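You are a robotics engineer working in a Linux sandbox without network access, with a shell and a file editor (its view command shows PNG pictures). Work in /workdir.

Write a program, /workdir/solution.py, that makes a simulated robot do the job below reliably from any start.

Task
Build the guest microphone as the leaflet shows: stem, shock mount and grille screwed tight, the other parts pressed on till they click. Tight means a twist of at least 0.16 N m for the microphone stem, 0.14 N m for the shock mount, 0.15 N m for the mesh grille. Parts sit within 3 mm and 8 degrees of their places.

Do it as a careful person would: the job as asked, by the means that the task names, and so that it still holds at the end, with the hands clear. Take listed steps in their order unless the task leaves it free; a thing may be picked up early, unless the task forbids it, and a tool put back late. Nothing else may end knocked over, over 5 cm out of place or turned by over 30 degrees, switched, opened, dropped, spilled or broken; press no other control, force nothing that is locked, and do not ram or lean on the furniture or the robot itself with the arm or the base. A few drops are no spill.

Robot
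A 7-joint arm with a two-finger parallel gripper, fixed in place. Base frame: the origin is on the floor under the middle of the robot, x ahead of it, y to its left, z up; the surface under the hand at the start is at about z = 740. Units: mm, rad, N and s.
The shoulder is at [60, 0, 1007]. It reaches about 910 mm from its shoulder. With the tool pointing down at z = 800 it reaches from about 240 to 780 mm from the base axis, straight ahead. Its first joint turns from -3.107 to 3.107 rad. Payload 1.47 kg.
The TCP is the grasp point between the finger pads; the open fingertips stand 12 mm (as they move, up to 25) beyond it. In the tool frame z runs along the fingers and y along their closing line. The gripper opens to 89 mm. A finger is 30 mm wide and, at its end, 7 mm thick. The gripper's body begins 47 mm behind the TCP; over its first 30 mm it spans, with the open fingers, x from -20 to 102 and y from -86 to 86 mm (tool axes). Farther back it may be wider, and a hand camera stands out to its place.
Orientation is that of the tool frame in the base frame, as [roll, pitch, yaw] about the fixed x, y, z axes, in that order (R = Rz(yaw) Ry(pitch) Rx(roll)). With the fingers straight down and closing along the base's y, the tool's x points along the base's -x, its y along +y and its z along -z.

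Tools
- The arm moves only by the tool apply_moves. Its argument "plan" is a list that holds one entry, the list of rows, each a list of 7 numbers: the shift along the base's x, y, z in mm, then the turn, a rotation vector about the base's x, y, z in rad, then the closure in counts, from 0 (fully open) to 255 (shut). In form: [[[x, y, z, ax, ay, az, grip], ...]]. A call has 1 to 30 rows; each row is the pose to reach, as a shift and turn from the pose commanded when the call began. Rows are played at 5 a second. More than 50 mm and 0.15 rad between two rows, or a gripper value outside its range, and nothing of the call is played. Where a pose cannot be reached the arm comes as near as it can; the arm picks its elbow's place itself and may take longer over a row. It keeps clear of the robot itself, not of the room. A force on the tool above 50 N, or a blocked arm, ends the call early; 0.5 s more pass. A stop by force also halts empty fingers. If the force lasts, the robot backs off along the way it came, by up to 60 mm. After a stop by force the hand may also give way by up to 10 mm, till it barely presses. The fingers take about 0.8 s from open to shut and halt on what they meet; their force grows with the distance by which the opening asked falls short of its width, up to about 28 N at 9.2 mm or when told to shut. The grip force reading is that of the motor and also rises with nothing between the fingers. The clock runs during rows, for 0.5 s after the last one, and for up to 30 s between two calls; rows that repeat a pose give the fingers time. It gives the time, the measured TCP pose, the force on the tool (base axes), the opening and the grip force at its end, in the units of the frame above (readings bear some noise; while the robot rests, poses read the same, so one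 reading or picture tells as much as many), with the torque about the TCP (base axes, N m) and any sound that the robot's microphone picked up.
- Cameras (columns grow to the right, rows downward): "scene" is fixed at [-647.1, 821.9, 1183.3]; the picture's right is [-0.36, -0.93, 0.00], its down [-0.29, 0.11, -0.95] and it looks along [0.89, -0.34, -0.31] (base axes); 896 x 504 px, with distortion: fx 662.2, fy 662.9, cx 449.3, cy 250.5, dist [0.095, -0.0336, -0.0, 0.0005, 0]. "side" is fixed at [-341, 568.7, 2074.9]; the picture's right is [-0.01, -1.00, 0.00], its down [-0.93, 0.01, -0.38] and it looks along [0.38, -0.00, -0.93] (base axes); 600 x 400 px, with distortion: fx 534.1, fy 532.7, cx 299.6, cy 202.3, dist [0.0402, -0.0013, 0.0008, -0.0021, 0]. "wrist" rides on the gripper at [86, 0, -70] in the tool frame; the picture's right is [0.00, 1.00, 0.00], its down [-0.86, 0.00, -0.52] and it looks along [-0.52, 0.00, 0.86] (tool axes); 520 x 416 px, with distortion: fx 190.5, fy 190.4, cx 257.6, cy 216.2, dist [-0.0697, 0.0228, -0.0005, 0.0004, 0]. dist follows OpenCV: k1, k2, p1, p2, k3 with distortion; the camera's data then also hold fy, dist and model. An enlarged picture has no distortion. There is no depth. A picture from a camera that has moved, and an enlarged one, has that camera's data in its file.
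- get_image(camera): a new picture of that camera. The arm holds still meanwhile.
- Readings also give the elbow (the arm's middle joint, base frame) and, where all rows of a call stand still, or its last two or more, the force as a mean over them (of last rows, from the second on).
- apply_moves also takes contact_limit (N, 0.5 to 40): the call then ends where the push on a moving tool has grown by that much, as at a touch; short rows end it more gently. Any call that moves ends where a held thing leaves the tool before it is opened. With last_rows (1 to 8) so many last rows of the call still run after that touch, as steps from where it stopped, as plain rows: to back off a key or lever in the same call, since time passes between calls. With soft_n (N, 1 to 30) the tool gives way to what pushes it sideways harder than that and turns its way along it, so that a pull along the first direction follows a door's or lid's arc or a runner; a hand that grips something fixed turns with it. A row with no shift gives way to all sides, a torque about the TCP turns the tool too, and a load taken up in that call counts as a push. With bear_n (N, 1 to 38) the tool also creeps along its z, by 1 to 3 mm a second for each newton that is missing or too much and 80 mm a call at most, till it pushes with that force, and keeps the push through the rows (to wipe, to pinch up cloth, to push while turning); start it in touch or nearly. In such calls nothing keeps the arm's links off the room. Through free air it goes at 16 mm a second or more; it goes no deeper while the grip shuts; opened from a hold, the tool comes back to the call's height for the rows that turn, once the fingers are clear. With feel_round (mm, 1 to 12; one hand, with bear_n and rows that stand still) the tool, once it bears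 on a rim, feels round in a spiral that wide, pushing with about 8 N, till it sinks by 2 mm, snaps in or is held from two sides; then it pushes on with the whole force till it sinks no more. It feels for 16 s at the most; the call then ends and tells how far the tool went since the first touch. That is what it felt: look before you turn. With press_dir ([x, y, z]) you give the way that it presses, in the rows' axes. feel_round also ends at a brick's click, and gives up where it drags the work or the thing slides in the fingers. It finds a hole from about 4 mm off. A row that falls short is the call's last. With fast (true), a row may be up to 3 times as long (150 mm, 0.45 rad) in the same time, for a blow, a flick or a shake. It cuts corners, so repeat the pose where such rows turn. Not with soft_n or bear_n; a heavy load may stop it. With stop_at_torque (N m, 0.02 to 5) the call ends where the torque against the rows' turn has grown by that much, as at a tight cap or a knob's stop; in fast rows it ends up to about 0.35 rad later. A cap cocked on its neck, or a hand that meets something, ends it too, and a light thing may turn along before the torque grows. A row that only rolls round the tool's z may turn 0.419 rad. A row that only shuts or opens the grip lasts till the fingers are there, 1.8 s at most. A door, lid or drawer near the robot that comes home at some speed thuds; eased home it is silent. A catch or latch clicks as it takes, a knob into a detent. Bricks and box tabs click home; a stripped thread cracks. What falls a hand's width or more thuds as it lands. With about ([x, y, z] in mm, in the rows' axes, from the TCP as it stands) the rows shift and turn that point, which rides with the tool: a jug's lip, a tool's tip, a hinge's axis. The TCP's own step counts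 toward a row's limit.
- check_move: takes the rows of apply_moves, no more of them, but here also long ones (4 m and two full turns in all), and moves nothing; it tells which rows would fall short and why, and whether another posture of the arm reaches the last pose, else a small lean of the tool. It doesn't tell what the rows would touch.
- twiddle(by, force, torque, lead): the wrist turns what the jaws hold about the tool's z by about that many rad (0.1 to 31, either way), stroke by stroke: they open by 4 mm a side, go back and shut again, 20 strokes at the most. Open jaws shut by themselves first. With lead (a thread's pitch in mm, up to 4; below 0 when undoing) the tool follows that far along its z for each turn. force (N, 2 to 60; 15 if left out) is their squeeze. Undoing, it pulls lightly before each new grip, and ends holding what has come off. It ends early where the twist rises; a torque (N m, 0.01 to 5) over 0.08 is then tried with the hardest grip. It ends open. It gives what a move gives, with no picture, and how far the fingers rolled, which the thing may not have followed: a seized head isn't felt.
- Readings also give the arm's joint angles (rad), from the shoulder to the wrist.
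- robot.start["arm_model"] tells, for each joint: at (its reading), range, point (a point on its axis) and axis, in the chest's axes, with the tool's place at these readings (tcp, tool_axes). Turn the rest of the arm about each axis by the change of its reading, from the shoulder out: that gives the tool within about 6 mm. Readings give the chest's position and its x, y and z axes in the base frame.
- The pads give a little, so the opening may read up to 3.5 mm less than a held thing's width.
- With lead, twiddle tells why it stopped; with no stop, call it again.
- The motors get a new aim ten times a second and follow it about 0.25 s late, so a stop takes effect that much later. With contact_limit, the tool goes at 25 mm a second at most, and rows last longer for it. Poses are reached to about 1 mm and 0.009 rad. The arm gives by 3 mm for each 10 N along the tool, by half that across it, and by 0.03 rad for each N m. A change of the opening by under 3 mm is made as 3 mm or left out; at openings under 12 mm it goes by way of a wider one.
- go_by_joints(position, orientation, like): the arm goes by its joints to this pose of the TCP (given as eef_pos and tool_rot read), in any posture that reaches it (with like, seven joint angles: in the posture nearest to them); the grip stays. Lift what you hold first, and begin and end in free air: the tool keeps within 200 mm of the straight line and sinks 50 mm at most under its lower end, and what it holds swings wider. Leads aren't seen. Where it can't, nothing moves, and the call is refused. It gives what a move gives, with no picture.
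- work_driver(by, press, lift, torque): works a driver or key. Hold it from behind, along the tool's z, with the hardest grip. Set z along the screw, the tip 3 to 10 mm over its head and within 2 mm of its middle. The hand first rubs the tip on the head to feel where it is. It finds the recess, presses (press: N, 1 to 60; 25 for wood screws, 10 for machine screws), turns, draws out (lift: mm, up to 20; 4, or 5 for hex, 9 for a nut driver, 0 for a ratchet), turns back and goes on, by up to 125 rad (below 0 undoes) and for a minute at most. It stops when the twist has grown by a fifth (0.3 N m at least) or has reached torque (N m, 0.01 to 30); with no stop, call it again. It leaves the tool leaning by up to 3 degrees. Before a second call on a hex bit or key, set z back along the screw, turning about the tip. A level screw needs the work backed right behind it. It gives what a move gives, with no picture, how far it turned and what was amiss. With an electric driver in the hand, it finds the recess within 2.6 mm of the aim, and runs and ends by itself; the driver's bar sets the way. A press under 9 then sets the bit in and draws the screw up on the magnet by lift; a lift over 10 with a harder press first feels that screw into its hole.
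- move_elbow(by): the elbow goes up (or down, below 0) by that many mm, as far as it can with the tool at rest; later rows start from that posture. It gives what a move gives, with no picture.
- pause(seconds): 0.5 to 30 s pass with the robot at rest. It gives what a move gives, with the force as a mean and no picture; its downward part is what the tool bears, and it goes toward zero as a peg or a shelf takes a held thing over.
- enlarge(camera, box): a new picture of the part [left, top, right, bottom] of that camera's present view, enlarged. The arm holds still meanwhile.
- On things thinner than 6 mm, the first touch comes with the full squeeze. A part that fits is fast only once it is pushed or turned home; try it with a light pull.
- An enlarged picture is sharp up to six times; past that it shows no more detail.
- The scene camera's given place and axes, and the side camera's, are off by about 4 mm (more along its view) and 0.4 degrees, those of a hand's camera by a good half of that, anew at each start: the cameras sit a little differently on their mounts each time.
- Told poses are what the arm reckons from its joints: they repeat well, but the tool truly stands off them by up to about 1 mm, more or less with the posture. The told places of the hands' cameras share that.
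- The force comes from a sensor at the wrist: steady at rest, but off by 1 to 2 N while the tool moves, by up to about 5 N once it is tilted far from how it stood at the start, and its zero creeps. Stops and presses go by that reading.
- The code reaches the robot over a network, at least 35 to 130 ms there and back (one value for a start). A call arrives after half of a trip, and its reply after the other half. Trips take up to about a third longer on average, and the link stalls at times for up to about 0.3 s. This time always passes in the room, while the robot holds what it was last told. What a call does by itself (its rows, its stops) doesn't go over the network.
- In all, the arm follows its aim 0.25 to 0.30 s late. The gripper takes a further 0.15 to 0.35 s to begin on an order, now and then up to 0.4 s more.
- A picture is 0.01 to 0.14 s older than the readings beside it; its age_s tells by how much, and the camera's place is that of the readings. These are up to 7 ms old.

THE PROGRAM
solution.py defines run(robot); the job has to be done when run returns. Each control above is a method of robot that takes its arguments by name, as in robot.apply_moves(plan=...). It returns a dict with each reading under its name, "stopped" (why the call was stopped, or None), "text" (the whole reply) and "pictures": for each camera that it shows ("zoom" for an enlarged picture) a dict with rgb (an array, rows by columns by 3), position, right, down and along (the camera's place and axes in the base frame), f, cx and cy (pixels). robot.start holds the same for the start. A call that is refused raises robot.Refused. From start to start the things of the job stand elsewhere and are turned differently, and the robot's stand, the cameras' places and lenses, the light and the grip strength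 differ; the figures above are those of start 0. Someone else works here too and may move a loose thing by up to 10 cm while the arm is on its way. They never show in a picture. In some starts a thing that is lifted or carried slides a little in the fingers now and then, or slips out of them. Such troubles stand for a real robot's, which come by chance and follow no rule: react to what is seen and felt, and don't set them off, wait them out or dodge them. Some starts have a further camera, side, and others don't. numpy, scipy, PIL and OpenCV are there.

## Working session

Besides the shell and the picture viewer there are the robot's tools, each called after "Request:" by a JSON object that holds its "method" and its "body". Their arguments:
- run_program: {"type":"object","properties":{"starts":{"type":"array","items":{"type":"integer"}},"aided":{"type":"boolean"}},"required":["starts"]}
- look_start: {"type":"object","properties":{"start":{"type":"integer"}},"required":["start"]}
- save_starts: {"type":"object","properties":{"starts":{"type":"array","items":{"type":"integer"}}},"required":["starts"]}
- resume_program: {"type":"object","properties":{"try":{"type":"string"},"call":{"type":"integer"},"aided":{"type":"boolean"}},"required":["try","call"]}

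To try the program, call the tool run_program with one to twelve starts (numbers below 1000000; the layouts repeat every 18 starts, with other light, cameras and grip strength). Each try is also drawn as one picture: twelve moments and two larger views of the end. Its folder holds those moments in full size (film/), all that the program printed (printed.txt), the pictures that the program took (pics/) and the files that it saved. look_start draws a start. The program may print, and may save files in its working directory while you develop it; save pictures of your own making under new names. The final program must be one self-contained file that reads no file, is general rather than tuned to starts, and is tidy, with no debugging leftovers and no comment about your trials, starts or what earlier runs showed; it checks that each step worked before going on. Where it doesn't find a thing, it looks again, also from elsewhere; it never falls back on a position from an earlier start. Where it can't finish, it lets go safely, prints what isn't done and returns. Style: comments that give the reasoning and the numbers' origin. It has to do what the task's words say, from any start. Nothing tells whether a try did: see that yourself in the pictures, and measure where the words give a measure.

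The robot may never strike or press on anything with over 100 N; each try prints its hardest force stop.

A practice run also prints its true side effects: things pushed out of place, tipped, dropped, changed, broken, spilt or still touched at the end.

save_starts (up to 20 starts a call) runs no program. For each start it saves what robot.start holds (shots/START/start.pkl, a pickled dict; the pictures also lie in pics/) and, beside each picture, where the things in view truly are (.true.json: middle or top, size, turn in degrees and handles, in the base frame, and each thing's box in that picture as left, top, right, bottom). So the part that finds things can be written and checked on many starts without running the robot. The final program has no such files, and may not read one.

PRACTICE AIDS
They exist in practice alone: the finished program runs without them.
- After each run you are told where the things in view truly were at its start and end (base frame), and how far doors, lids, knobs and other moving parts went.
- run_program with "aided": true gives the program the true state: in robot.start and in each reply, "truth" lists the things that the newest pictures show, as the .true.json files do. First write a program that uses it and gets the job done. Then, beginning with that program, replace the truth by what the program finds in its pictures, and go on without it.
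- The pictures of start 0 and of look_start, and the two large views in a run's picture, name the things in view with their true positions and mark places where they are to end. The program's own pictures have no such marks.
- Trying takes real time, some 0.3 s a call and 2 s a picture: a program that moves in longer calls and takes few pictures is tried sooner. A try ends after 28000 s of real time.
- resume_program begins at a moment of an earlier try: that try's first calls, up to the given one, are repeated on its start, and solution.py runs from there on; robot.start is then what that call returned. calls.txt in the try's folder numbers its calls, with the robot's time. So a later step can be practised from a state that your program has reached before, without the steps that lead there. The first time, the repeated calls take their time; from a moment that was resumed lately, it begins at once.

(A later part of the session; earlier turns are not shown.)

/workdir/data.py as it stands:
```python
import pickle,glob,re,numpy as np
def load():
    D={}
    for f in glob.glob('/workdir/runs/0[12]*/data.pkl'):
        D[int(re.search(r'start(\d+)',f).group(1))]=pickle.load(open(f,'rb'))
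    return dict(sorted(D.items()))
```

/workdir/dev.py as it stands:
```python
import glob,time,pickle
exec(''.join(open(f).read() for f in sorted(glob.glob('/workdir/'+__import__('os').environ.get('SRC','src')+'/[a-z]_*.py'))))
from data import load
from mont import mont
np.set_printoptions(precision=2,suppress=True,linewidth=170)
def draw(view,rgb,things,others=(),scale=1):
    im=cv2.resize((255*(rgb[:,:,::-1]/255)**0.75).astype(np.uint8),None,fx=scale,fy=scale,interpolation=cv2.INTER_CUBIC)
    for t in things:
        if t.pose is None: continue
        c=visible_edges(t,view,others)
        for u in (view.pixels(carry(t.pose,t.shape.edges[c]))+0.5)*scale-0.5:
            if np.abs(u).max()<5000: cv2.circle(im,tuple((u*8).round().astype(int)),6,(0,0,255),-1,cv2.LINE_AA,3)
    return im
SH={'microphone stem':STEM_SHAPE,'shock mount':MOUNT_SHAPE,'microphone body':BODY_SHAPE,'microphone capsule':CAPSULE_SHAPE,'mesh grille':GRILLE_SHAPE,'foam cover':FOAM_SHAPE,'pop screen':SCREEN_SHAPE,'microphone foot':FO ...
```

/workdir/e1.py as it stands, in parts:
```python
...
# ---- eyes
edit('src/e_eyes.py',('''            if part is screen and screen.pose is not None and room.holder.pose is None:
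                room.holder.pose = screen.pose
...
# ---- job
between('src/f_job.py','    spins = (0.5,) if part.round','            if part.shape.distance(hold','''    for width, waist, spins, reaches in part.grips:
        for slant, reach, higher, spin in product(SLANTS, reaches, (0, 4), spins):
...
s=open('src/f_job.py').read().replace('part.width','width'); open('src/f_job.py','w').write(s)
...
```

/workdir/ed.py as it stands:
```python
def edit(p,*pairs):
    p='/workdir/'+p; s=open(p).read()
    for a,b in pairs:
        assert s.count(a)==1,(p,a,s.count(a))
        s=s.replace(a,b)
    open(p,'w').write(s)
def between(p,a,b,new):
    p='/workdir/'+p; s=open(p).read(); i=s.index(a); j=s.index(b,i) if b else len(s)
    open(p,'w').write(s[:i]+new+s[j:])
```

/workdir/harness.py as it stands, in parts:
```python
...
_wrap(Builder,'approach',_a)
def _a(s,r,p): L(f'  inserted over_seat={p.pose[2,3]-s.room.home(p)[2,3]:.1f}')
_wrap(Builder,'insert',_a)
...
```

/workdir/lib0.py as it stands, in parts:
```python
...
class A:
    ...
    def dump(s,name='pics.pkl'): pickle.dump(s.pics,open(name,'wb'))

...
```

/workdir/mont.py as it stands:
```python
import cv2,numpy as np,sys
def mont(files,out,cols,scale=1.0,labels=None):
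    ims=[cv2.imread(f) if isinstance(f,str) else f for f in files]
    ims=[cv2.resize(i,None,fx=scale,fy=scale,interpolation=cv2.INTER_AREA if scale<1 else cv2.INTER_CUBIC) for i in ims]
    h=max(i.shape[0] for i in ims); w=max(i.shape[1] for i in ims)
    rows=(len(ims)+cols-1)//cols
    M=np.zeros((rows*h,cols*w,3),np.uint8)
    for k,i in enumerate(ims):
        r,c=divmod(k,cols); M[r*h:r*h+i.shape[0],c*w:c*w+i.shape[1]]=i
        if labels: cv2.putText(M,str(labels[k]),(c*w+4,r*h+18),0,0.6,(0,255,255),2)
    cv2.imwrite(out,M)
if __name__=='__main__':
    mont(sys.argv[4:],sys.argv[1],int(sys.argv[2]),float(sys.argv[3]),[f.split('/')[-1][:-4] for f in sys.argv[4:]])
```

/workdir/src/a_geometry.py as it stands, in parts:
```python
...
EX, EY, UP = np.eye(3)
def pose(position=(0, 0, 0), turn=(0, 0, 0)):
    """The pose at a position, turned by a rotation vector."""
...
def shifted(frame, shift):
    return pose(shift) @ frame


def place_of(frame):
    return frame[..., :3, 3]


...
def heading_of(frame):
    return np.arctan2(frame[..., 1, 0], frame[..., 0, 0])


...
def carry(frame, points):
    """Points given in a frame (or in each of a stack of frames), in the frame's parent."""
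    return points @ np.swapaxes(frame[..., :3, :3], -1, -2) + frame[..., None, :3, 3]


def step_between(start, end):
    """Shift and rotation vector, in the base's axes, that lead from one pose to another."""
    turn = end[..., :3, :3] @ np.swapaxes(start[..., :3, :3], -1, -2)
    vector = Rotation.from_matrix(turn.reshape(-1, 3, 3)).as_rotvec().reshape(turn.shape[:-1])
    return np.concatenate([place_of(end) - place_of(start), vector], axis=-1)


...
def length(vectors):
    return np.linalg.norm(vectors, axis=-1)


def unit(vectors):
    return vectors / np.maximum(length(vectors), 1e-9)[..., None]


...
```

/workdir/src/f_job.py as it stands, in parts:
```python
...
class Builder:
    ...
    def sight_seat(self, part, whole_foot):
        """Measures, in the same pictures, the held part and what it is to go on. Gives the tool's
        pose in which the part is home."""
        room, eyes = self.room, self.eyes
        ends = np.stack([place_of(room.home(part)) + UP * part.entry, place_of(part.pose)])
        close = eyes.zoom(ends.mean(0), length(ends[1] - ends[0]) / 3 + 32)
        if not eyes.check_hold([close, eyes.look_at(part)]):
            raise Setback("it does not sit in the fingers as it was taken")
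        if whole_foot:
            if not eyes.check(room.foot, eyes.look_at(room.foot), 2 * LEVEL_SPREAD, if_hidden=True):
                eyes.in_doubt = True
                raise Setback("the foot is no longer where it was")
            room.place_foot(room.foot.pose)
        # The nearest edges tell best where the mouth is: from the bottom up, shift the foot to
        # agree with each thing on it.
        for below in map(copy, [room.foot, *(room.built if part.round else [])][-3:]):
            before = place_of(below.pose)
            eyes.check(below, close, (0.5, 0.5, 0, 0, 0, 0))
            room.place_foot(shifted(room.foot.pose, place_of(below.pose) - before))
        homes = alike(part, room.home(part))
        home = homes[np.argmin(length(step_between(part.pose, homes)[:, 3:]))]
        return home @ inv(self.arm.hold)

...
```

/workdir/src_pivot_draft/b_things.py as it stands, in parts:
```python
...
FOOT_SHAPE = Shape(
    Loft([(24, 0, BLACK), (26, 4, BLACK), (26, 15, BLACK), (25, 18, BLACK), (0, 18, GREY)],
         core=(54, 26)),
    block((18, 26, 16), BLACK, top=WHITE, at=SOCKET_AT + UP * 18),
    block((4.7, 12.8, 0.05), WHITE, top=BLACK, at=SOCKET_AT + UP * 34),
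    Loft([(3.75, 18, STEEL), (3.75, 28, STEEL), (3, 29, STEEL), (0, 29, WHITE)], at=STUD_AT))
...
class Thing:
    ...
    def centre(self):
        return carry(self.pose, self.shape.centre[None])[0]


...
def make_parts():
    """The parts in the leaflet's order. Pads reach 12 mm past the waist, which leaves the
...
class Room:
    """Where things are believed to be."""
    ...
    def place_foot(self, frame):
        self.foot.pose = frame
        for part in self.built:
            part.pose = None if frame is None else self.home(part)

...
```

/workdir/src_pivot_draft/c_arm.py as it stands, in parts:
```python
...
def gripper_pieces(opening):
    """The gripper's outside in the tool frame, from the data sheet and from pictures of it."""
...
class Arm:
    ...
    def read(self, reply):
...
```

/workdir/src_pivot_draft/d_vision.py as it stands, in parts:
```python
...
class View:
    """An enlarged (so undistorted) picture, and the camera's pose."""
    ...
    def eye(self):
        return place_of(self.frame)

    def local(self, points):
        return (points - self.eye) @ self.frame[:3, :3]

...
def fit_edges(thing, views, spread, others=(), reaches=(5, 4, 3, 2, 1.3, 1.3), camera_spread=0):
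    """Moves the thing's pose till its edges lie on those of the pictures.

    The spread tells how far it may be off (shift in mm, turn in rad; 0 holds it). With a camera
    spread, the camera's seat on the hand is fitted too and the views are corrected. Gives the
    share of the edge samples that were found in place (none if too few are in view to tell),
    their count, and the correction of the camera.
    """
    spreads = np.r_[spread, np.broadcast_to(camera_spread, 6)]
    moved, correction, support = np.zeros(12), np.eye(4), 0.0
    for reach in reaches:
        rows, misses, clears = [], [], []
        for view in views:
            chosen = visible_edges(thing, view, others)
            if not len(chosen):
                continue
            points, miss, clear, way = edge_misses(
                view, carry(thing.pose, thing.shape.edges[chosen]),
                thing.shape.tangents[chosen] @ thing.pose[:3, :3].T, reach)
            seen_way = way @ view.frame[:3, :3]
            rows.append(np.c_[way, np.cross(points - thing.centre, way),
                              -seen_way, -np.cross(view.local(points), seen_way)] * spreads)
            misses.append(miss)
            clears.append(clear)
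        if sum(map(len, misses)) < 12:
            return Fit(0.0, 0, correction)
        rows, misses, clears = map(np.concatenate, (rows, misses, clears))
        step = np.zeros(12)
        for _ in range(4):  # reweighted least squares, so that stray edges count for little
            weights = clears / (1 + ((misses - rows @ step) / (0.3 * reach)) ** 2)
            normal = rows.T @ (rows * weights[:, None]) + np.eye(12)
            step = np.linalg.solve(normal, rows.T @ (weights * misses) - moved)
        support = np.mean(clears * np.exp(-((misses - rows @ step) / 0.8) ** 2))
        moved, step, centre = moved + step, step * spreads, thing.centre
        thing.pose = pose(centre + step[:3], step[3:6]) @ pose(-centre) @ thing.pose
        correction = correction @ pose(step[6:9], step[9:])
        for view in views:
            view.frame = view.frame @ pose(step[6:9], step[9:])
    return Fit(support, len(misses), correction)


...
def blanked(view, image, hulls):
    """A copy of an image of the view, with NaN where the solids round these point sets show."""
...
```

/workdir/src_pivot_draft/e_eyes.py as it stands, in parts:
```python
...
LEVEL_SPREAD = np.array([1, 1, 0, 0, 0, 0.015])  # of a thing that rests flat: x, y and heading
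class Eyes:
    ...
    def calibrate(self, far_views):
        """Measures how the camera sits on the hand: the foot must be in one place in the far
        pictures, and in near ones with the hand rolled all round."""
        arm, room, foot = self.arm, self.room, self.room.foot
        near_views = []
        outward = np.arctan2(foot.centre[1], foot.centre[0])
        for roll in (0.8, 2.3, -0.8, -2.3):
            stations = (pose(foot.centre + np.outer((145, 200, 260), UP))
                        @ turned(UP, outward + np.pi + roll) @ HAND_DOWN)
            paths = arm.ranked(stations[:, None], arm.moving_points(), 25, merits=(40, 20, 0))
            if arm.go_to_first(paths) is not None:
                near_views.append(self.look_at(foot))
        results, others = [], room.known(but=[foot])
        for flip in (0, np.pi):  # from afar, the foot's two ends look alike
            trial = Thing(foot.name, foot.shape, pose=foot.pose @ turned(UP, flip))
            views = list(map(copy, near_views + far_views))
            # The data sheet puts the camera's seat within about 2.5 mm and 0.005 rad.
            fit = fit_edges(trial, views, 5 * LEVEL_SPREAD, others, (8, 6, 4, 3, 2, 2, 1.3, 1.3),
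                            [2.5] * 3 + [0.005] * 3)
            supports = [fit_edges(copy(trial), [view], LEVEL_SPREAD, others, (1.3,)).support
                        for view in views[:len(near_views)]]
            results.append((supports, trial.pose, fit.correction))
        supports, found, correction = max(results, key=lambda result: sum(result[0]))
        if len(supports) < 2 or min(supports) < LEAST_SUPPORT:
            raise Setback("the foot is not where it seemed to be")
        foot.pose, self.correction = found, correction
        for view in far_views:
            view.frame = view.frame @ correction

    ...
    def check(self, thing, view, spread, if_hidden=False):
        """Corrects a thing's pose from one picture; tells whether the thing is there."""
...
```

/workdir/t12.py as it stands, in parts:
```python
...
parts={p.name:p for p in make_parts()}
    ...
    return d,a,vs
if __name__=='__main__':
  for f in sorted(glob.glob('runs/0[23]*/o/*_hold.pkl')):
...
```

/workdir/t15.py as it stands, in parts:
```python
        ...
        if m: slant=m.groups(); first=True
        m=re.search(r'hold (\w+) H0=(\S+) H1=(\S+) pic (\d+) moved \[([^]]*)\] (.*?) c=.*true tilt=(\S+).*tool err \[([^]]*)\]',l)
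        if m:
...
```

```bash
cd /workdir; cat > t18.py <<'EOF'
import re,glob,numpy as np
np.set_printoptions(precision=1,suppress=True,linewidth=200)
def vec(s): return np.array([float(x) for x in re.split(r'[ ,]+',s.strip()) if x])
import sys
for f in sorted(glob.glob('runs/0[2-9]*/log.txt')):
    if int(f[5:8])<int(sys.argv[1]): continue
    L=open(f).read().split('\n')
    try:
        i=max(k for k,l in enumerate(L) if l.startswith('screw mesh grille')); j=next(k for k,l in enumerate(L) if k>i and l.startswith('insert foam'))
    except (ValueError,StopIteration): continue
    e=next(k for k in range(i,j) if L[k].startswith('advance foam'))
    rows=[l for l in L[i:e] if re.search(r' w=4[0-4]\.',l)]
    axis=np.median([vec(re.search(r'-> \[(.*?)\]',l)[1]) for l in rows],0)[:2]
    c=[l for l in L[i:e] if 'check True' in l and 'grille' in l][-1]
    cc=vec(re.search(r'c=\[(.*?)\]',c)[1])[:2]; tr=cc-vec(re.search(r'err=\[(.*?)\]',c)[1])[:2]
    k=next(k for k in range(j,len(L)) if L[k].startswith(('press','SETBACK')))
    holds=[l for l in L[j:k] if l.startswith('  hold')]
    if not holds: continue
    h=holds[-1]; ferr=vec(re.search(r'err=\[(.*?)\]',h)[1]); 
    m=re.search(r'tool err \[(.*?)\]',h); terr=vec(m[1]) if m else None
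    g=[l for l in L[j:k] if 'check' in l and 'grille' in l][-1]; gc=vec(re.search(r'c=\[(.*?)\]',g)[1])[:2]; gtr=gc-vec(re.search(r'err=\[(.*?)\]',g)[1])[:2]
    touch=[l for l in L[j:k] if "'contact_limit': 2.5" in l]
    if not touch: continue
    t=vec(re.search(r'-> \[(.*?)\]',touch[-1])[1]); F=vec(re.search(r'F=\[(.*?)\]',touch[-1])[1])
    T=[l for l in L[j:k+8] if 'TRUTH foam' in l]
    o=re.search(r'\[(.*?)\] -> \[(.*?)\] tilt (\d+)',T[0]) if T else None
    print(f[5:-8].ljust(13),'axis-true',axis-tr,'conf-true',cc-tr,'moved',gtr-tr,'used-true',gc-gtr,'ferr',ferr[:2],'tool',terr,'tcp-axis',t[:2]-axis,'z',t[2], 'off',vec(o[1])[:2]-gtr if o else None,'->',(vec(o[2])[2],o[3]) if o else None)
EOF
python t18.py 28 | sed -E 's/np.float64//; s/ +/ /g; s/\[ /[/g; s/ \]/]/g'
```

```text
028_start37 axis-true [-1.9 1.3] conf-true [-2.2 1.9] moved [0. 0.] used-true [-3.2 -0.3] ferr [-1.6 1.2] tool [1.4 -1.4 2.] tcp-axis [-1. -1.6] z 1018.4 off [-1. -1.] -> ((987.0), '12')
028_start42 axis-true [0.4 0.5] conf-true [0.8 1.] moved [0. 0.] used-true [0.7 0.4] ferr [1. 0.6] tool [1.1 0.3 0.8] tcp-axis [-0.1 0.] z 1018.1 off [0. 0.] -> ((955.0), '0')Traceback (most recent call last):
  File "/workdir/t18.py", line 21, in <module>
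    g=[l for l in L[j:k] if 'check' in l and 'grille' in l][-1]; gc=vec(re.search(r'c=\[(.*?)\]',g)[1])[:2]; gtr=gc-vec(re.search(r'err=\[(.*?)\]',g)[1])[:2]
      ~~~~~~~~~~~~~~~~~~~~~~~~~~~~~~~~~~~~~~~~~~~~~~~~~~~~~^^^^
IndexError: list index out of range
```

```bash
cd /workdir; sed -i "s/    g=\[l for l in L\[j:k\] if 'check' in l and 'grille' in l\]\[-1\]; /    g=[l for l in L[j:k] if 'check' in l and 'grille' in l]\n    if not g: continue\n    g=g[-1]; /" t18.py; python t18.py 23 | sed -E 's/np.float64//; s/ +/ /g; s/\[ /[/g; s/ \]/]/g; s/\(\(//; s/\), / /'
```

```text
028_start37 axis-true [-1.9 1.3] conf-true [-2.2 1.9] moved [0. 0.] used-true [-3.2 -0.3] ferr [-1.6 1.2] tool [1.4 -1.4 2.] tcp-axis [-1. -1.6] z 1018.4 off [-1. -1.] -> 987.0 '12')
028_start42 axis-true [0.4 0.5] conf-true [0.8 1.] moved [0. 0.] used-true [0.7 0.4] ferr [1. 0.6] tool [1.1 0.3 0.8] tcp-axis [-0.1 0.] z 1018.1 off [0. 0.] -> 955.0 '0')
028_start45 axis-true [0.1 0.6] conf-true [0.9 1.] moved [0. 0.] used-true [0.1 0.9] ferr [-0.3 1.9] tool [1.9 0.4 1.6] tcp-axis [-0.2 0.9] z 1017.6 off [1. 0.] -> 955.0 '0')
028_start46 axis-true [0.3 -0.2] conf-true [0.3 -0.7] moved [0. 0.] used-true [0.1 -1.2] ferr [0.6 0.1] tool [0.1 0.6 1.1] tcp-axis [-0.7 -0.6] z 1017.8 off [0. -1.] -> 983.0 '6')
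028_start48 axis-true [-0.7 -0.3] conf-true [0.4 0.8] moved [0. 0.] used-true [0.8 0.9] ferr [0.8 1.4] tool [1.3 -1. 2.8] tcp-axis [1.1 1.2] z 1026.1 off [0. 0.] -> 966.0 '2')
029_start49 axis-true [0.3 -0.6] conf-true [-0.3 0.1] moved [0. 0.] used-true [-0.6 -0.1] ferr [-0.7 0.3] tool [0.7 -0.5 1.6] tcp-axis [0.2 1.] z 1016.9 off [1. 0.] -> 955.0 '0')
029_start50 axis-true [0.3 0.1] conf-true [-0.3 0.8] moved [0. 0.] used-true [-0.8 0.4] ferr [-0.1 0.1] tool [-0.1 -0.1 1.7] tcp-axis [-0.8 1.] z 1016.7 off [-1. 1.] -> 955.0 '0')
029_start52 axis-true [0.6 -1.1] conf-true [1.3 0.4] moved [0. 0.] used-true [1.4 0.3] ferr [1.5 0.8] tool [1.1 1.3 1.1] tcp-axis [0.6 0.9] z 1016.9 off [1. -2.] -> 983.0 '10')
029_start54 axis-true [-0.4 0.] conf-true [-1.6 0.2] moved [0. 0.] used-true [-1.5 -0.2] ferr [-1.6 -0.8] tool [1.6 -0.8 2.4] tcp-axis [-0.7 -0.2] z 1015.8 off [0. 0.] -> 955.0 '0')
029_start56 axis-true [0.3 0.5] conf-true [0.2 0.5] moved [0. 0.] used-true [0.1 0.2] ferr [-0.1 0.8] tool [0.8 -0.1 1.4] tcp-axis [-0.5 1.4] z 1017.6 off [0. 1.] -> 955.0 '0')
030_start39 axis-true [0. 0.] conf-true [0.3 0.3] moved [0. 0.] used-true [-0.7 0.3] ferr [-0.1 1.2] tool [1. -0.8 1.5] tcp-axis [0.8 -0.3] z 1015.7 off [0. -2.] -> 955.0 '0')
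030_start40 axis-true [-0.7 -0.9] conf-true [-0.3 0.5] moved [0. 0.] used-true [-0.7 0.2] ferr [-0.5 0.8] tool [1.2 0. 1.8] tcp-axis [-1.9 3.4] z 1014.9 off [-1. 0.] -> 955.0 '0')
030_start41 axis-true [0.6 0.] conf-true [0.5 0.] moved [0. 0.] used-true [-0.1 -0.1] ferr [0.1 -0.1] tool [-0.1 0.1 1.3] tcp-axis [-0.3 0.5] z 1016.8 off [0. 0.] -> 955.0 '0')
030_start43 axis-true [-0.5 0.] conf-true [-1.2 1.6] moved [0. 0.] used-true [-1.6 1.2] ferr [-1.3 2.4] tool [2.6 -0.9 0.7] tcp-axis [-0.6 1.5] z 1017.1 off [-1. 0.] -> 955.0 '0')
030_start47 axis-true [-0.6 -0.8] conf-true [1.2 -0.7] moved [0. 0.] used-true [0.8 -0.3] ferr [1.5 1.] tool [1.8 0.3 0.4] tcp-axis [1.8 0.9] z 1018.3 off [0. -1.] -> 955.0 '0')
030_start51 axis-true [0.3 -0.2] conf-true [1.3 0.4] moved [0. 0.] used-true [1. 0.2] ferr [0.3 0.6] tool [0.5 0.4 1.3] tcp-axis [1.4 0.1] z 1016.7 off [1. 0.] -> 955.0 '0')
040_start66 axis-true [-0.3 -0.6] conf-true [-0.5 1.2] moved [0. 0.] used-true [-0.1 1.1] ferr [0.9 1.4] tool [1.3 -1. 0.1] tcp-axis [0.2 0.8] z 1017.7 off [-1. 0.] -> 955.0 '0')
040_start67 axis-true [0.9 -0.9] conf-true [0.7 -0.6] moved [0. 0.] used-true [-1.5 -2.8] ferr [0.6 -1.2] tool [-0.7 1.2 2.7] tcp-axis [-2.8 -2.1] z 1022.8 off [-2. -2.] -> 786.0 '126')
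040_start68 axis-true [-0.1 -0.2] conf-true [0.9 0.8] moved [0. 0.] used-true [0.9 0.6] ferr [0.7 1.5] tool [1.6 -0.6 1.5] tcp-axis [0.9 0.6] z 1018.1 off [0. -1.] -> 981.0 '7')
040_start69 axis-true [0.1 0.2] conf-true [0.4 -0.1] moved [0. 0.] used-true [0.2 -0.1] ferr [-0.3 0.3] tool [0.3 -0.2 1.6] tcp-axis [0.3 -0.6] z 1017.0 off [1. -1.] -> 955.0 '0')
040_start70 axis-true [0.4 0.3] conf-true [0.3 2.2] moved [0. 0.] used-true [0.2 2.1] ferr [-0.4 1.5] tool [1.5 -0.4 2.] tcp-axis [-0.4 1.8] z 1016.2 off [0. 1.] -> 955.0 '0')
040_start71 axis-true [-0.2 0.] conf-true [-0.7 0.2] moved [0. 0.] used-true [-2.6 -1.9] ferr [0.1 1.] tool [0.7 -0.7 2.5] tcp-axis [-1.9 -2.5] z 1016.6 off [-2. -3.] -> 987.0 '20')
040_start72 axis-true [-0.5 0.4] conf-true [-0.3 0.9] moved [0. 0.] used-true [-0.1 0.6] ferr [0.4 1.] tool [1. 0.4 1.7] tcp-axis [0.5 -0.5] z 1016.5 off [0. 0.] -> 973.0 '2')
```

```bash
cd /workdir; python mont.py v/a.jpg 3 0.6 runs/040_start67/o/0464_check.jpg runs/040_start67/o/0462_check.jpg runs/040_start67/o/0466_check.jpg runs/040_start71/o/0377_check.jpg runs/040_start71/o/0375_check.jpg runs/040_start71/o/0379_check.jpg && echo ok
```

```text
ok
```

View /workdir/v/a.jpg

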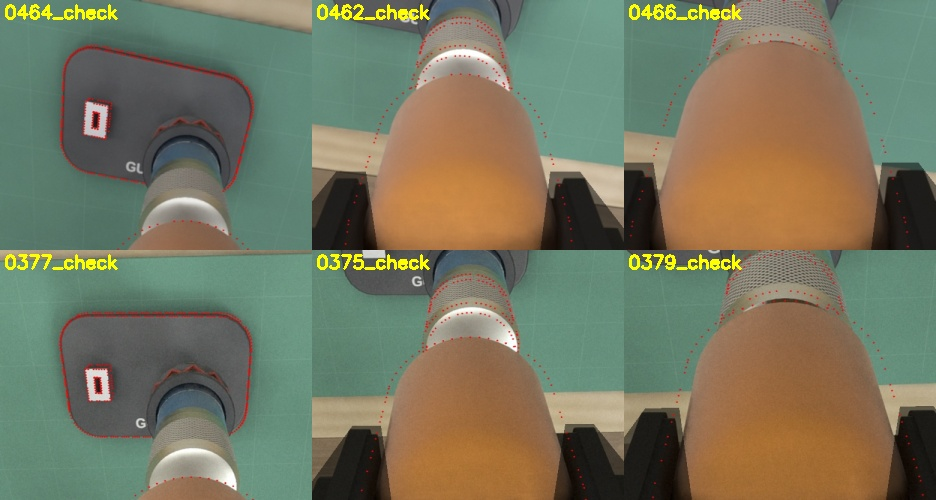

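```bash
cd /workdir; cat t12.py; cat > t19.py <<'EOF'
from dev import *
import re,sys
def vec(s): return np.array([float(x) for x in re.split(r'[ ,]+',s.strip()) if x])
def ce(l): c=vec(re.search(r'c=\[(.*?)\]',l)[1]); return c,c-vec(re.search(r'err=\[(.*?)\]',l)[1])
def mkview(d,k=0):
    j,frame,f,m=d['views'][k]; rgb=cv2.imdecode(j,1)
    v=View(dict(rgb=rgb,f=f,cx=m[0],cy=m[1],position=frame[:3,3],right=frame[:3,0],down=frame[:3,1],along=frame[:3,2]))
    v.logs=blanked(v,v.logs,[carry(d['tool'],p) for p in gripper_pieces(d['opening'])]); v.rgb=rgb
    return v
def cases(first=28):
  for f in sorted(glob.glob('runs/0[2-9]*/log.txt')):
    if int(f[5:8])<first or 31<=int(f[5:8])<=39: continue
    L=open(f).read().split('\n')
    for j,l in enumerate(L):
        if not l.startswith('insert '): continue
        k=next((k for k in range(j+1,len(L)) if L[k].startswith(('  inserted','SETBACK'))),None)
        if k is None: continue
        S=[x for x in L[j:k] if x.startswith(('  hold','  check'))]
        H=[i for i,x in enumerate(S) if x.startswith('  hold True')]
        if len(H)!=2 or 'foot' not in S[1] or 'err' not in S[-1]: continue
        yield f[:-8],l[7:].split(' cpu')[0],S,H
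def evaluate(case,near):
    run,name,S,H=case
    room=Room(); i=[p.name for p in room.parts].index(name); part=room.parts[i]; room.built=room.parts[:i]
    c,_=ce(S[1]); yaw=float(re.search(r'yaw=(.*?)/',S[1])[1]); room.place_foot(pose((c[0],c[1],746),UP*np.radians(yaw)))
    eyes=Eyes.__new__(Eyes); eyes.room=room
    for h in H:
        n=int(re.search(r'pic (\d+)',S[h])[1]); d=pickle.load(open(f'{run}/o/{n:04d}_hold.pkl','rb'))
        hc,ht=ce(S[h]); part.pose=d['tool']@d['hold']; part.pose=shifted(part.pose,hc-part.centre)
        near(room,eyes,part,mkview(d))
    top=room.built[-1] if room.built and part.round else room.foot
    return ((top.centre-ce(S[-1])[1])-(hc-ht))[:2],(top.centre-ce(S[-1])[1])[:2],d['tool']
def mk(spread,n=3):
    def near(room,eyes,part,close):
        for below in map(copy,[room.foot,*(room.built if part.round else [])][-n:]):
            before=place_of(below.pose); eyes.check(below,close,(spread,spread,0,0,0,0))
            room.place_foot(shifted(room.foot.pose,place_of(below.pose)-before))
    return near
if __name__=='__main__':
    C=list(cases()); print(len(C))
    V={'0.5':mk(0.5),'1':mk(1),'2':mk(2),'none':mk(0)}
    R={k:[evaluate(c,v) for c in C] for k,v in V.items()}
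    pickle.dump((C,R),open('t19.pkl','wb'))
    for name in [p.name for p in make_parts()]:
        ix=[i for i,c in enumerate(C) if c[1]==name]
        print(name,len(ix))
        for k in V:
            e=np.array([np.r_[R[k][i][0],0]@R[k][i][2][:3,:3] for i in ix]); n=length(e)
            print('  ',k,'mean tool',e.mean(0),'rms %.2f'%np.sqrt((n**2).mean()),'top',np.sort(n)[-4:])
EOF
time python t19.py
```

```text
from dev import *
import sys
_fe=fit_edges; sups=[]
def fit_edges(*a,**k):
    r=_fe(*a,**k); sups.append(r[0]); return r
import dev; dev.fit_edges=fit_edges
class A: 
    def take_hold(s,p,h): s.hold=h; p.pose=s.tool@h
parts={p.name:p for p in make_parts()}
def load_hold(f):
    d=pickle.load(open(f,'rb')); a=A(); a.tool=d['tool']; a.opening=d['opening']; a.held=parts[d['name']]; a.held_width=a.held.grips[0].width; a.take_hold(a.held,d['hold'])
    vs=[]
    for jpg,frame,focal,mid in d['views']:
        rgb=cv2.imdecode(jpg,1)
        v=View(dict(rgb=rgb,f=focal,cx=mid[0],cy=mid[1],position=frame[:3,3],right=frame[:3,0],down=frame[:3,1],along=frame[:3,2])); v.rgb=rgb
        v.logs=blanked(v,v.logs,[carry(a.tool,p) for p in gripper_pieces(a.opening)]); vs.append(v)
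    return d,a,vs
if __name__=='__main__':
  for f in sorted(glob.glob('runs/0[23]*/o/*_hold.pkl')):
    d,a,vs=load_hold(f)
    if len(sys.argv)>1 and sys.argv[1] not in d['name']: continue
    e=Eyes.__new__(Eyes); e.arm=a; del sups[:]; p=a.held; tr=d['truth']
    e0=(p.centre-tr['centre'])@a.tool[:3,:3]
    r=e.check_hold(vs)
    print(f[5:-9].replace('start','').replace('/o/',' '),d['name'][-7:],int(r),f'{sups[0]:.2f} {np.nanmax(sups[1:]):.2f}',(step_between(d['hold'],a.hold)*[1,1,1,57,57,57])[[0,1,2,4]].round(1),e0.round(1),((p.centre-tr['centre'])@a.tool[:3,:3]).round(1),f"{np.degrees(tilt_of(p.pose)):.0f}/{tr['tilt']}")
179
microphone stem 25
   0.5 mean tool [-0.26  0.08 -0.7 ] rms 1.28 top [1.81 2.09 2.11 2.41]
   1 mean tool [-0.23  0.12 -0.63] rms 1.19 top [1.7  1.92 2.03 2.25]
   2 mean tool [-0.22  0.14 -0.61] rms 1.17 top [1.71 1.79 1.98 2.28]
   none mean tool [-0.28  0.01 -0.71] rms 1.31 top [1.9  2.02 2.38 2.64]
shock mount 25
   0.5 mean tool [-0.54  0.23  0.04] rms 1.05 top [1.55 1.67 1.89 2.5 ]
   1 mean tool [-0.24  0.26  0.04] rms 0.88 top [1.21 1.4  1.72 2.41]
   2 mean tool [-0.21  0.26  0.04] rms 0.89 top [1.23 1.48 1.83 2.37]
   none mean tool [-1.23  0.03  0.04] rms 1.82 top [3.25 3.38 3.4  3.47]
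microphone body 26
   0.5 mean tool [-0.36  0.11 -0.56] rms 2.03 top [1.45 1.68 2.38 9.06]
   1 mean tool [-0.35  0.11 -0.54] rms 2.07 top [1.42 1.62 2.36 9.32]
   2 mean tool [-0.15  0.11 -0.22] rms 1.07 top [1.42 1.46 1.61 2.35]
   none mean tool [-0.4  -0.35 -0.55] rms 2.11 top [2.31 2.4  2.68 8.47]
microphone capsule 25
   0.5 mean tool [ 0.14 -0.35 -0.01] rms 0.76 top [0.99 1.31 1.5  1.57]
   1 mean tool [ 0.21 -0.33 -0.01] rms 0.81 top [1.04 1.46 1.65 1.66]
   2 mean tool [ 0.24 -0.34 -0.01] rms 0.83 top [1.07 1.48 1.61 1.69]
   none mean tool [-1.16 -0.35 -0.02] rms 1.55 top [2.02 2.05 2.2  2.46]
mesh grille 25
   0.5 mean tool [-0.72 -0.01  0.02] rms 1.10 top [1.44 1.61 2.1  2.85]
   1 mean tool [-0.62 -0.03  0.02] rms 1.00 top [1.32 1.5  1.84 2.75]
   2 mean tool [-0.57 -0.04  0.01] rms 0.96 top [1.22 1.4  1.74 2.71]
   none mean tool [-2.    0.07  0.04] rms 2.37 top [2.96 3.18 4.1  4.62]
foam cover 27
   0.5 mean tool [-0.78  0.12  0.05] rms 1.39 top [2.33 2.48 2.67 3.93]
   1 mean tool [-0.4   0.23  0.06] rms 1.03 top [1.56 1.67 2.13 2.3 ]
   2 mean tool [-0.29  0.17  0.05] rms 0.98 top [1.5  1.55 1.62 2.13]
   none mean tool [-2.1  -0.14  0.04] rms 2.46 top [2.94 3.28 3.93 4.44]
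pop screen 26
   0.5 mean tool [-0.9   0.27  0.14] rms 1.50 top [2.04 2.49 3.31 3.91]
   1 mean tool [-0.88  0.27  0.14] rms 1.49 top [2.03 2.51 3.29 3.92]
   2 mean tool [-0.88  0.27  0.14] rms 1.49 top [2.03 2.51 3.28 3.93]
   none mean tool [-1.11  0.26  0.19] rms 1.69 top [2.41 2.47 3.62 4.1 ]
real	1m48.973s
user	1m49.001s
sys	0m0.208s
```

```bash
cd /workdir; python - <<'EOF'
import re,glob,numpy as np
np.set_printoptions(precision=2,suppress=True,linewidth=200)
def vec(s): return np.array([float(x) for x in re.split(r'[ ,]+',s.strip()) if x])
C=[];E={}
for f in sorted(glob.glob('runs/0[2-9]*/log.txt')):
    if int(f[5:8])<23 or 31<=int(f[5:8])<=39: continue
    t=open(f).read(); m=re.search(r'correction \[(.*?)\]',t)
    if m: C.append(vec(m[1]))
    for l in t.split('\n'):
        if l.startswith('  hold True') and 'tool err [' in l and re.search(r' tilt=0\.',l):
            E.setdefault(re.search(r'\] (\D+?) c=',l)[1],[]).append(vec(re.search(r'tool err \[(.*?)\]',l)[1]))
C=np.array(C); print(len(C),C.mean(0),C.std(0))
for k,v in E.items(): v=np.array(v); print(k,len(v),np.median(v,0),v.std(0))
EOF
```

```text
36 [-0.54 -1.6  -0.88 -7.33  1.95 -0.75] [1.21 1.22 2.67 2.83 2.72 3.36]
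microphone stem 67 [ 0.6 -0.1  0.7] [0.9  0.68 0.9 ]
shock mount 64 [ 0.5  0.1 -0.3] [1.03 0.65 0.74]
microphone body 67 [ 0.4 -0.3  0. ] [1.17 0.57 2.06]
microphone capsule 62 [0.  0.2 0. ] [1.1  0.45 0.54]
mesh grille 54 [ 0.6  -0.05  0.45] [0.97 0.61 0.53]
foam cover 66 [ 1.1 -0.1  1.5] [1.4  0.58 2.96]
pop screen 55 [ 0.8  0.2 -0.2] [1.03 0.7  2.14]
```

```bash
cd /workdir; cat > t20.py <<'EOF'
from dev import *
import re,json
def vec(s): return np.array([float(x) for x in re.split(r'[ ,]+',s.strip()) if x])
out=[]
for f in sorted(glob.glob('runs/0[2-9]*/log.txt')):
    if int(f[5:8])<28 or 31<=int(f[5:8])<=39: continue
    run=f[:-8]; t=open(f).read()
    l=[x for x in t.split('\n') if x.startswith('  = microphone foot')]
    if not l or 'err' not in l[0]: continue
    l=l[0]; c=vec(re.search(r'c=\[(.*?)\]',l)[1]); tr=c-vec(re.search(r'err=\[(.*?)\]',l)[1]); yaw=float(re.search(r'yaw=.*?/(\S+)',l)[1])
    fs=sorted(glob.glob(f'{run}/pics/*_zoom.json'),key=lambda f:int(f.split('/')[-1].split('_')[0]))[:12]
    if len(fs)<12: continue
    for k,g in enumerate(fs):
        d=json.load(open(g)); d['rgb']=cv2.imread(g[:-4]+'png')[:,:,::-1]; v=View(d)
        P=pose((tr[0],tr[1],746),UP*np.radians(yaw)); th=Thing('f',FOOT_SHAPE,pose=P); c0=th.centre
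        fit=fit_edges(th,[v],(5,5,5,0,0,0.02),(),(8,6,4,3,2,2,1.3,1.3))
        if fit.support<0.5 or fit.count<120: continue
        a,b=v.local(c0),v.local(th.centre)
        out.append((k,run,length(a),*(a[:2]/a[2]),*((b[:2]/b[2]-a[:2]/a[2])*1e3),length(b)-length(a),np.degrees(np.arccos(unit(v.eye-c0)[2]))))
pickle.dump(out,open('t20.pkl','wb'))
for k in range(12):
    x=np.array([o[2:] for o in out if o[0]==k])
    if len(x): print(k,len(x),'dist,u,v,du,dv,dr,ang',x.mean(0),'sd',x.std(0)[3:6])
EOF
time python t20.py
```

```text
1 20 dist,u,v,du,dv,dr,ang [421.32   0.49  -0.46  -0.4   -0.91   2.48  24.57] sd [4.94 5.91 1.81]
2 10 dist,u,v,du,dv,dr,ang [384.86   0.01  -0.46  -2.81   1.72   3.95   5.14] sd [4.07 6.25 3.93]
3 6 dist,u,v,du,dv,dr,ang [385.16   0.01  -0.46  -0.06   1.22   2.61   5.33] sd [3.52 3.47 4.  ]
4 11 dist,u,v,du,dv,dr,ang [414.61   0.01  -0.05  -1.65  -0.44  -2.04  11.63] sd [4.16 5.   2.04]
5 9 dist,u,v,du,dv,dr,ang [414.84   0.01  -0.05  -3.08  -2.49  -1.93  11.79] sd [3.13 4.33 1.28]
6 16 dist,u,v,du,dv,dr,ang [420.71  -0.48  -0.46  -3.42   0.03   1.45  24.26] sd [5.01 6.62 2.16]
8 25 dist,u,v,du,dv,dr,ang [232.01  -0.    -0.16  -0.87   0.29   0.91  21.89] sd [5.66 6.29 2.39]
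9 25 dist,u,v,du,dv,dr,ang [231.82  -0.    -0.17   1.65  -1.55   0.33  21.68] sd [6.17 6.54 2.55]
10 25 dist,u,v,du,dv,dr,ang [231.88   0.    -0.17  -0.64   3.03   2.22  21.69] sd [6.25 6.96 2.43]
11 25 dist,u,v,du,dv,dr,ang [231.62   0.    -0.17   1.96   1.54   0.96  21.57] sd [6.32 7.61 2.74]
real	0m19.670s
user	0m19.371s
sys	0m0.148s
```

```bash
cd /workdir; cat > t21.py <<'EOF'
from dev import *
import re,json
def vec(s): return np.array([float(x) for x in re.split(r'[ ,]+',s.strip()) if x])
R={}
for f in sorted(glob.glob('runs/0[2-9]*/log.txt')):
    if int(f[5:8])<28 or 31<=int(f[5:8])<=39: continue
    run=f[:-8]; t=open(f).read()
    l=[x for x in t.split('\n') if x.startswith('  = microphone foot')]
    if not l or 'err' not in l[0]: continue
    l=l[0]; c=vec(re.search(r'c=\[(.*?)\]',l)[1]); tr=c-vec(re.search(r'err=\[(.*?)\]',l)[1]); yaw=float(re.search(r'yaw=.*?/(\S+)',l)[1])
    old=vec(re.search(r'correction \[(.*?)\]',t)[1])
    fs=sorted(glob.glob(f'{run}/pics/*_zoom.json'),key=lambda f:int(f.split('/')[-1].split('_')[0]))[:12]
    V=[]
    for g in fs:
        d=json.load(open(g)); d['rgb']=cv2.imread(g[:-4]+'png')[:,:,::-1]; V.append(View(d))
    if len(V)<12 or V[8].focal<330: continue
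    R.setdefault('old',[]).append(np.r_[old,c[:2]-tr[:2],0])
    for name,vs,sp in (('near',V[8:],[2.5]*3+[0.005]*3),('near3',V[8:],[2.5]*3+[0.003]*3),('near1',V[8:],[2.5]*3+[0.001]*3),('all1',V,[2.5]*3+[0.001]*3)):
        th=Thing('f',FOOT_SHAPE,pose=pose((tr[0]+2,tr[1]-2,746),UP*np.radians(yaw+1)))
        fit=fit_edges(th,list(map(copy,vs)),5*LEVEL_SPREAD,(),(8,6,4,3,2,2,1.3,1.3),sp)
        R.setdefault(name,[]).append(np.r_[step_between(np.eye(4),fit.correction)*[1,1,1,1e3,1e3,1e3],th.centre[:2]-tr[:2],np.degrees(heading_of(th.pose))-yaw])
for k,v in R.items(): v=np.array(v); print(k,len(v),v.mean(0),v.std(0))
EOF
time python t21.py
```

```text
old 25 [-0.64 -1.69 -0.86 -6.96  1.83  0.42 -0.43  0.1   0.  ] [1.16 1.31 2.52 2.81 2.52 2.93 0.72 0.8  0.  ]
near 25 [-0.57 -0.44 -1.33 -1.94  1.36  1.03 -0.48  0.15 -0.07] [1.07 1.26 2.48 2.06 1.68 1.18 0.72 0.81 0.16]
near3 25 [-0.46 -0.29 -1.33 -1.29  0.93  0.62 -0.48  0.15 -0.06] [1.1  1.27 2.47 1.36 1.05 0.66 0.72 0.81 0.16]
near1 25 [-0.26 -0.04 -1.34 -0.24  0.17  0.1  -0.49  0.15 -0.05] [1.17 1.32 2.47 0.26 0.17 0.1  0.72 0.81 0.17]
all1 25 [-0.5  -0.83 -0.49 -3.65  1.42  0.49 -0.32  0.14 -0.03] [1.1  1.32 2.53 2.09 1.62 2.08 0.74 0.77 0.17]
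real	0m38.654s
user	0m38.923s
sys	0m0.096s
```

```bash
cd /workdir; cp -r src src_bak6; python - <<'EOF'
from ed import *
edit('src/d_vision.py',
("""    The spread tells how far it may be off (shift in mm, turn in rad; 0 holds it). With a camera
    spread, the camera's seat on the hand is fitted too and the views are corrected. Gives the
    share of the edge samples that were found in place (none if too few are in view to tell),
    their count, and the correction of the camera.
""","""    The spread tells how far it may be off (shift in mm, turn in rad; 0 holds it). With a camera
    spread (mm), the camera's place on the hand is fitted too and the views are corrected. Gives
    the share of the edge samples that were found in place (none if too few are in view to tell),
    their count, and the correction of the camera.
"""),
("""    spreads = np.r_[spread, np.broadcast_to(camera_spread, 6)]
    moved, correction, support = np.zeros(12), np.eye(4), 0.0
""","""    spreads = np.r_[spread, [camera_spread] * 3]
    moved, correction, support = np.zeros(9), np.eye(4), 0.0
"""),
("""            seen_way = way @ view.frame[:3, :3]
            rows.append(np.c_[way, np.cross(points - thing.centre, way),
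                              -seen_way, -np.cross(view.local(points), seen_way)] * spreads)
""","""            turning = np.cross(points - thing.centre, way)
            rows.append(np.c_[way, turning, -way @ view.frame[:3, :3]] * spreads)
"""),
("step = np.zeros(12)","step = np.zeros(9)"),("np.eye(12)","np.eye(9)"),
("""        correction = correction @ pose(step[6:9], step[9:])
        for view in views:
            view.frame = view.frame @ pose(step[6:9], step[9:])
""","""        correction = correction @ pose(step[6:])
        for view in views:
            view.frame = view.frame @ pose(step[6:])
"""))
edit('src/e_eyes.py',
("""        \"\"\"Measures how the camera sits on the hand: the foot must be in one place in the far
        pictures, and in near ones with the hand rolled all round.\"\"\"""",
"""        \"\"\"Measures where the camera sits on the hand, and corrects the far pictures by that: the
        foot must be in one place in near pictures with the hand rolled all round. An error in
        the camera's aim cannot be told from one in its place, and is taken up with it.\"\"\""""),
("""            views = list(map(copy, near_views + far_views))
            # The data sheet puts the camera's seat within about 2.5 mm and 0.005 rad.
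            fit = fit_edges(trial, views, 5 * LEVEL_SPREAD, others, (8, 6, 4, 3, 2, 2, 1.3, 1.3),
                            [2.5] * 3 + [0.005] * 3)
            supports = [fit_edges(copy(trial), [view], LEVEL_SPREAD, others, (1.3,)).support
                        for view in views[:len(near_views)]]
""","""            views = list(map(copy, near_views))
            fit = fit_edges(trial, views, 5 * LEVEL_SPREAD, others, (8, 6, 4, 3, 2, 2, 1.3, 1.3),
                            camera_spread=2.5)  # as the data sheet gives it
            supports = [fit_edges(copy(trial), [view], LEVEL_SPREAD, others, (1.3,)).support
                        for view in views]
"""))
edit('src/f_job.py',("eyes.check(below, close, (0.5, 0.5, 0, 0, 0, 0))","eyes.check(below, close, (2, 2, 0, 0, 0, 0))"))
EOF
./mk.sh dev; W=150 ./lg.sh 040_start67 "^pick microphone stem" 60 | grep -v "^ = \|^ spot" | head -40
```

```text
pick stem cpu=86
approach stem cpu=86
 #104 t=188.2 n=1 [0 0 0 0 0 0 123.2] -> [69.5, 420.4, 872.0] w=46.4 F=[-0.2, -0.2, 0.2] Mz=-0.01 
 #106 t=192.5 n=17 [16.14 122.16 -36.94 -0.56 -0.24 -1.23 123.2 ] -> [85.9, 542.2, 835.1] w=46.4 F=[0.3, -0.6, 1.1] Mz=-0.04 
 approach slant=65 lean=33 hold=[-18.13 0 28.12]
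 check True 0.50 pic 107 stem c=[78.2 508.4 757.9] tilt=98.0 err=[0.2 -2.6 -1.1] true tilt=96
 #108 t=193.9 n=3 [-1.72 -5.8 -8.27 0 0 0.01 123.2 ] -> [84.0, 536.1, 826.7] w=46.4 F=[0.3, -0.8, 0.9] Mz=-0.04 
 #109 t=196.7 n=3 [-5.94 -28.51 -45.14 0 0 0 123.2 ] {'contact_limit': 3.5} -> [77.5, 508.2, 782.2] w=46.4 F=[0.2, -0.4, 1.0] Mz=-0.03 
 #110 t=198.0 n=3 [-0.12 -3.81 -5.67 0 0 0 123.2 ] {'contact_limit': 3.5} -> [77.6, 504.7, 776.5] w=46.4 F=[0.2, -0.4, 0.7] Mz=-0.03 
 #111 t=200.0 n=1 [0 0 0 0 0 0 255.] -> [77.9, 504.3, 776.3] w=30.0 F=[0.1, -0.5, 0.8] Mz=-0.02 
 #112 t=201.4 n=4 [0 0 6 0 0 0 255.] {'contact_limit': 6} -> [77.9, 503.8, 782.0] w=30.0 F=[0.0, -0.6, -1.0] Mz=-0.01 
 #113 t=203.4 n=2 [0 0.5 34.3 0 0 0 255 ] {'contact_limit': 8} -> [77.7, 504.3, 816.7] w=30.0 F=[0.2, -0.6, -1.1] Mz=-0.02 
insert stem cpu=86
 #115 t=205.4 n=30 [161.33 0.93 36.28 1.47 1.19 1.28 255 ] -> [79.1, 504.4, 875.5] w=0.0 F=[0.5, -0.4, 0.6] Mz=-0.05 stopped in row 5: the held thing 
SETBACK in insert: it slipped out of the fingers
SETBACK in advance: it slipped out of the fingers
back_off cpu=87
 #116 t=206.7 n=1 [0 0 0 0 0 0 220.62] -> [79.5, 504.4, 875.9] w=12.0 F=[0.1, -0.5, 0.9] Mz=-0.02 
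 #117 t=209.1 n=3 [5.8 23.97 37.64 0 0 0 220.62] {'contact_limit': 10} -> [85.0, 528.4, 912.8] w=12.0 F=[0.2, -0.8, 1.2] Mz=-0.04 
advance stem cpu=87
inspect stem cpu=87
 #119 t=211.5 n=7 [-5.04 0.52 -46.82 0.57 -0.08 0.18 220.62] -> [79.6, 528.6, 866.8] w=12.0 F=[0.2, 0.1, -0.3] Mz=0.01 
 #122 t=215.7 n=16 [20.16 -20.86 -0.82 0 -0.01 -1.57 220.62] -> [99.7, 508.1, 866.0] w=12.0 F=[0.0, -0.1, 0.0] Mz=-0.01 
 #125 t=221.0 n=21 [-24.37 -77.86 7.1 0 0.01 2.3 220.62] -> [75.8, 430.6, 872.6] w=12.0 F=[0.0, 0.0, -0.1] Mz=-0.01 
 #126 t=222.4 n=4 [-3.29 -11.48 0.11 0 0 0.32 220.62] -> [71.6, 418.8, 872.5] w=12.0 F=[0.2, 0.4, -0.1] Mz=0.01 
 inspect True 1.03 stem c=[77.8 499.9 758.4] tilt=97.3 err=[0.8 -2.1 -0.6] true tilt=96
pick stem cpu=88
approach stem cpu=88
 #128 t=225.3 n=1 [0 0 0 0 0 0 123.2] -> [71.8, 419.0, 872.6] w=46.0 F=[0.0, 0.0, -0.3] Mz=0.0 
 #130 t=229.6 n=17 [13.66 113.04 -36.48 -0.55 -0.24 -1.25 123.2 ] -> [86.6, 531.9, 836.2] w=46.0 F=[0.3, -0.5, 1.0] Mz=-0.05 
 approach slant=65 lean=32 hold=[-18.13 0 28.12]
 check True 0.53 pic 131 stem c=[77.9 499.5 758.5] tilt=97.2 err=[0.9 -2.5 -0.5] true tilt=96
 #132 t=231.0 n=3 [-2.35 -5.54 -8.45 0 0 0 123.2 ] -> [83.2, 526.1, 828.4] w=46.0 F=[-0.1, -0.5, 1.0] Mz=0.0 
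 #133 t=233.8 n=3 [-5.54 -27.76 -46.33 0 0 0.01 123.2 ] {'contact_limit': 3.5} -> [78.1, 498.1, 781.4] w=46.0 F=[0.2, -0.4, 1.3] Mz=-0.02 
 #134 t=235.0 n=3 [-1.17 -2.88 -4.41 0 0 0 123.2 ] {'contact_limit': 3.5} -> [77.2, 495.1, 777.4] w=46.0 F=[0.2, -0.6, 1.0] Mz=-0.03 
 #135 t=237.0 n=1 [0 0 0 0 0 0 255.] -> [76.9, 495.3, 777.5] w=30.0 F=[0.4, -0.1, 1.4] Mz=-0.01 
 #136 t=238.5 n=4 [0 0 6 0 0 0 255.] {'contact_limit': 6} -> [77.4, 495.6, 782.3] w=30.0 F=[0.2, -0.4, -0.8] Mz=-0.04 
 #137 t=240.5 n=2 [-0.5 -0.3 35.2 0 0 0 255 ] {'contact_limit': 8} -> [76.9, 495.0, 818.8] w=30.0 F=[0.1, -0.5, -0.8] Mz=-0.02 
insert stem cpu=89
 #139 t=247.6 n=30 [162.87 10.23 34.13 1.48 1.17 1.3 255 ] -> [239.4, 505.5, 852.2] w=30.0 F=[0.5, -1.1, -1.5] Mz=-0.15 
```

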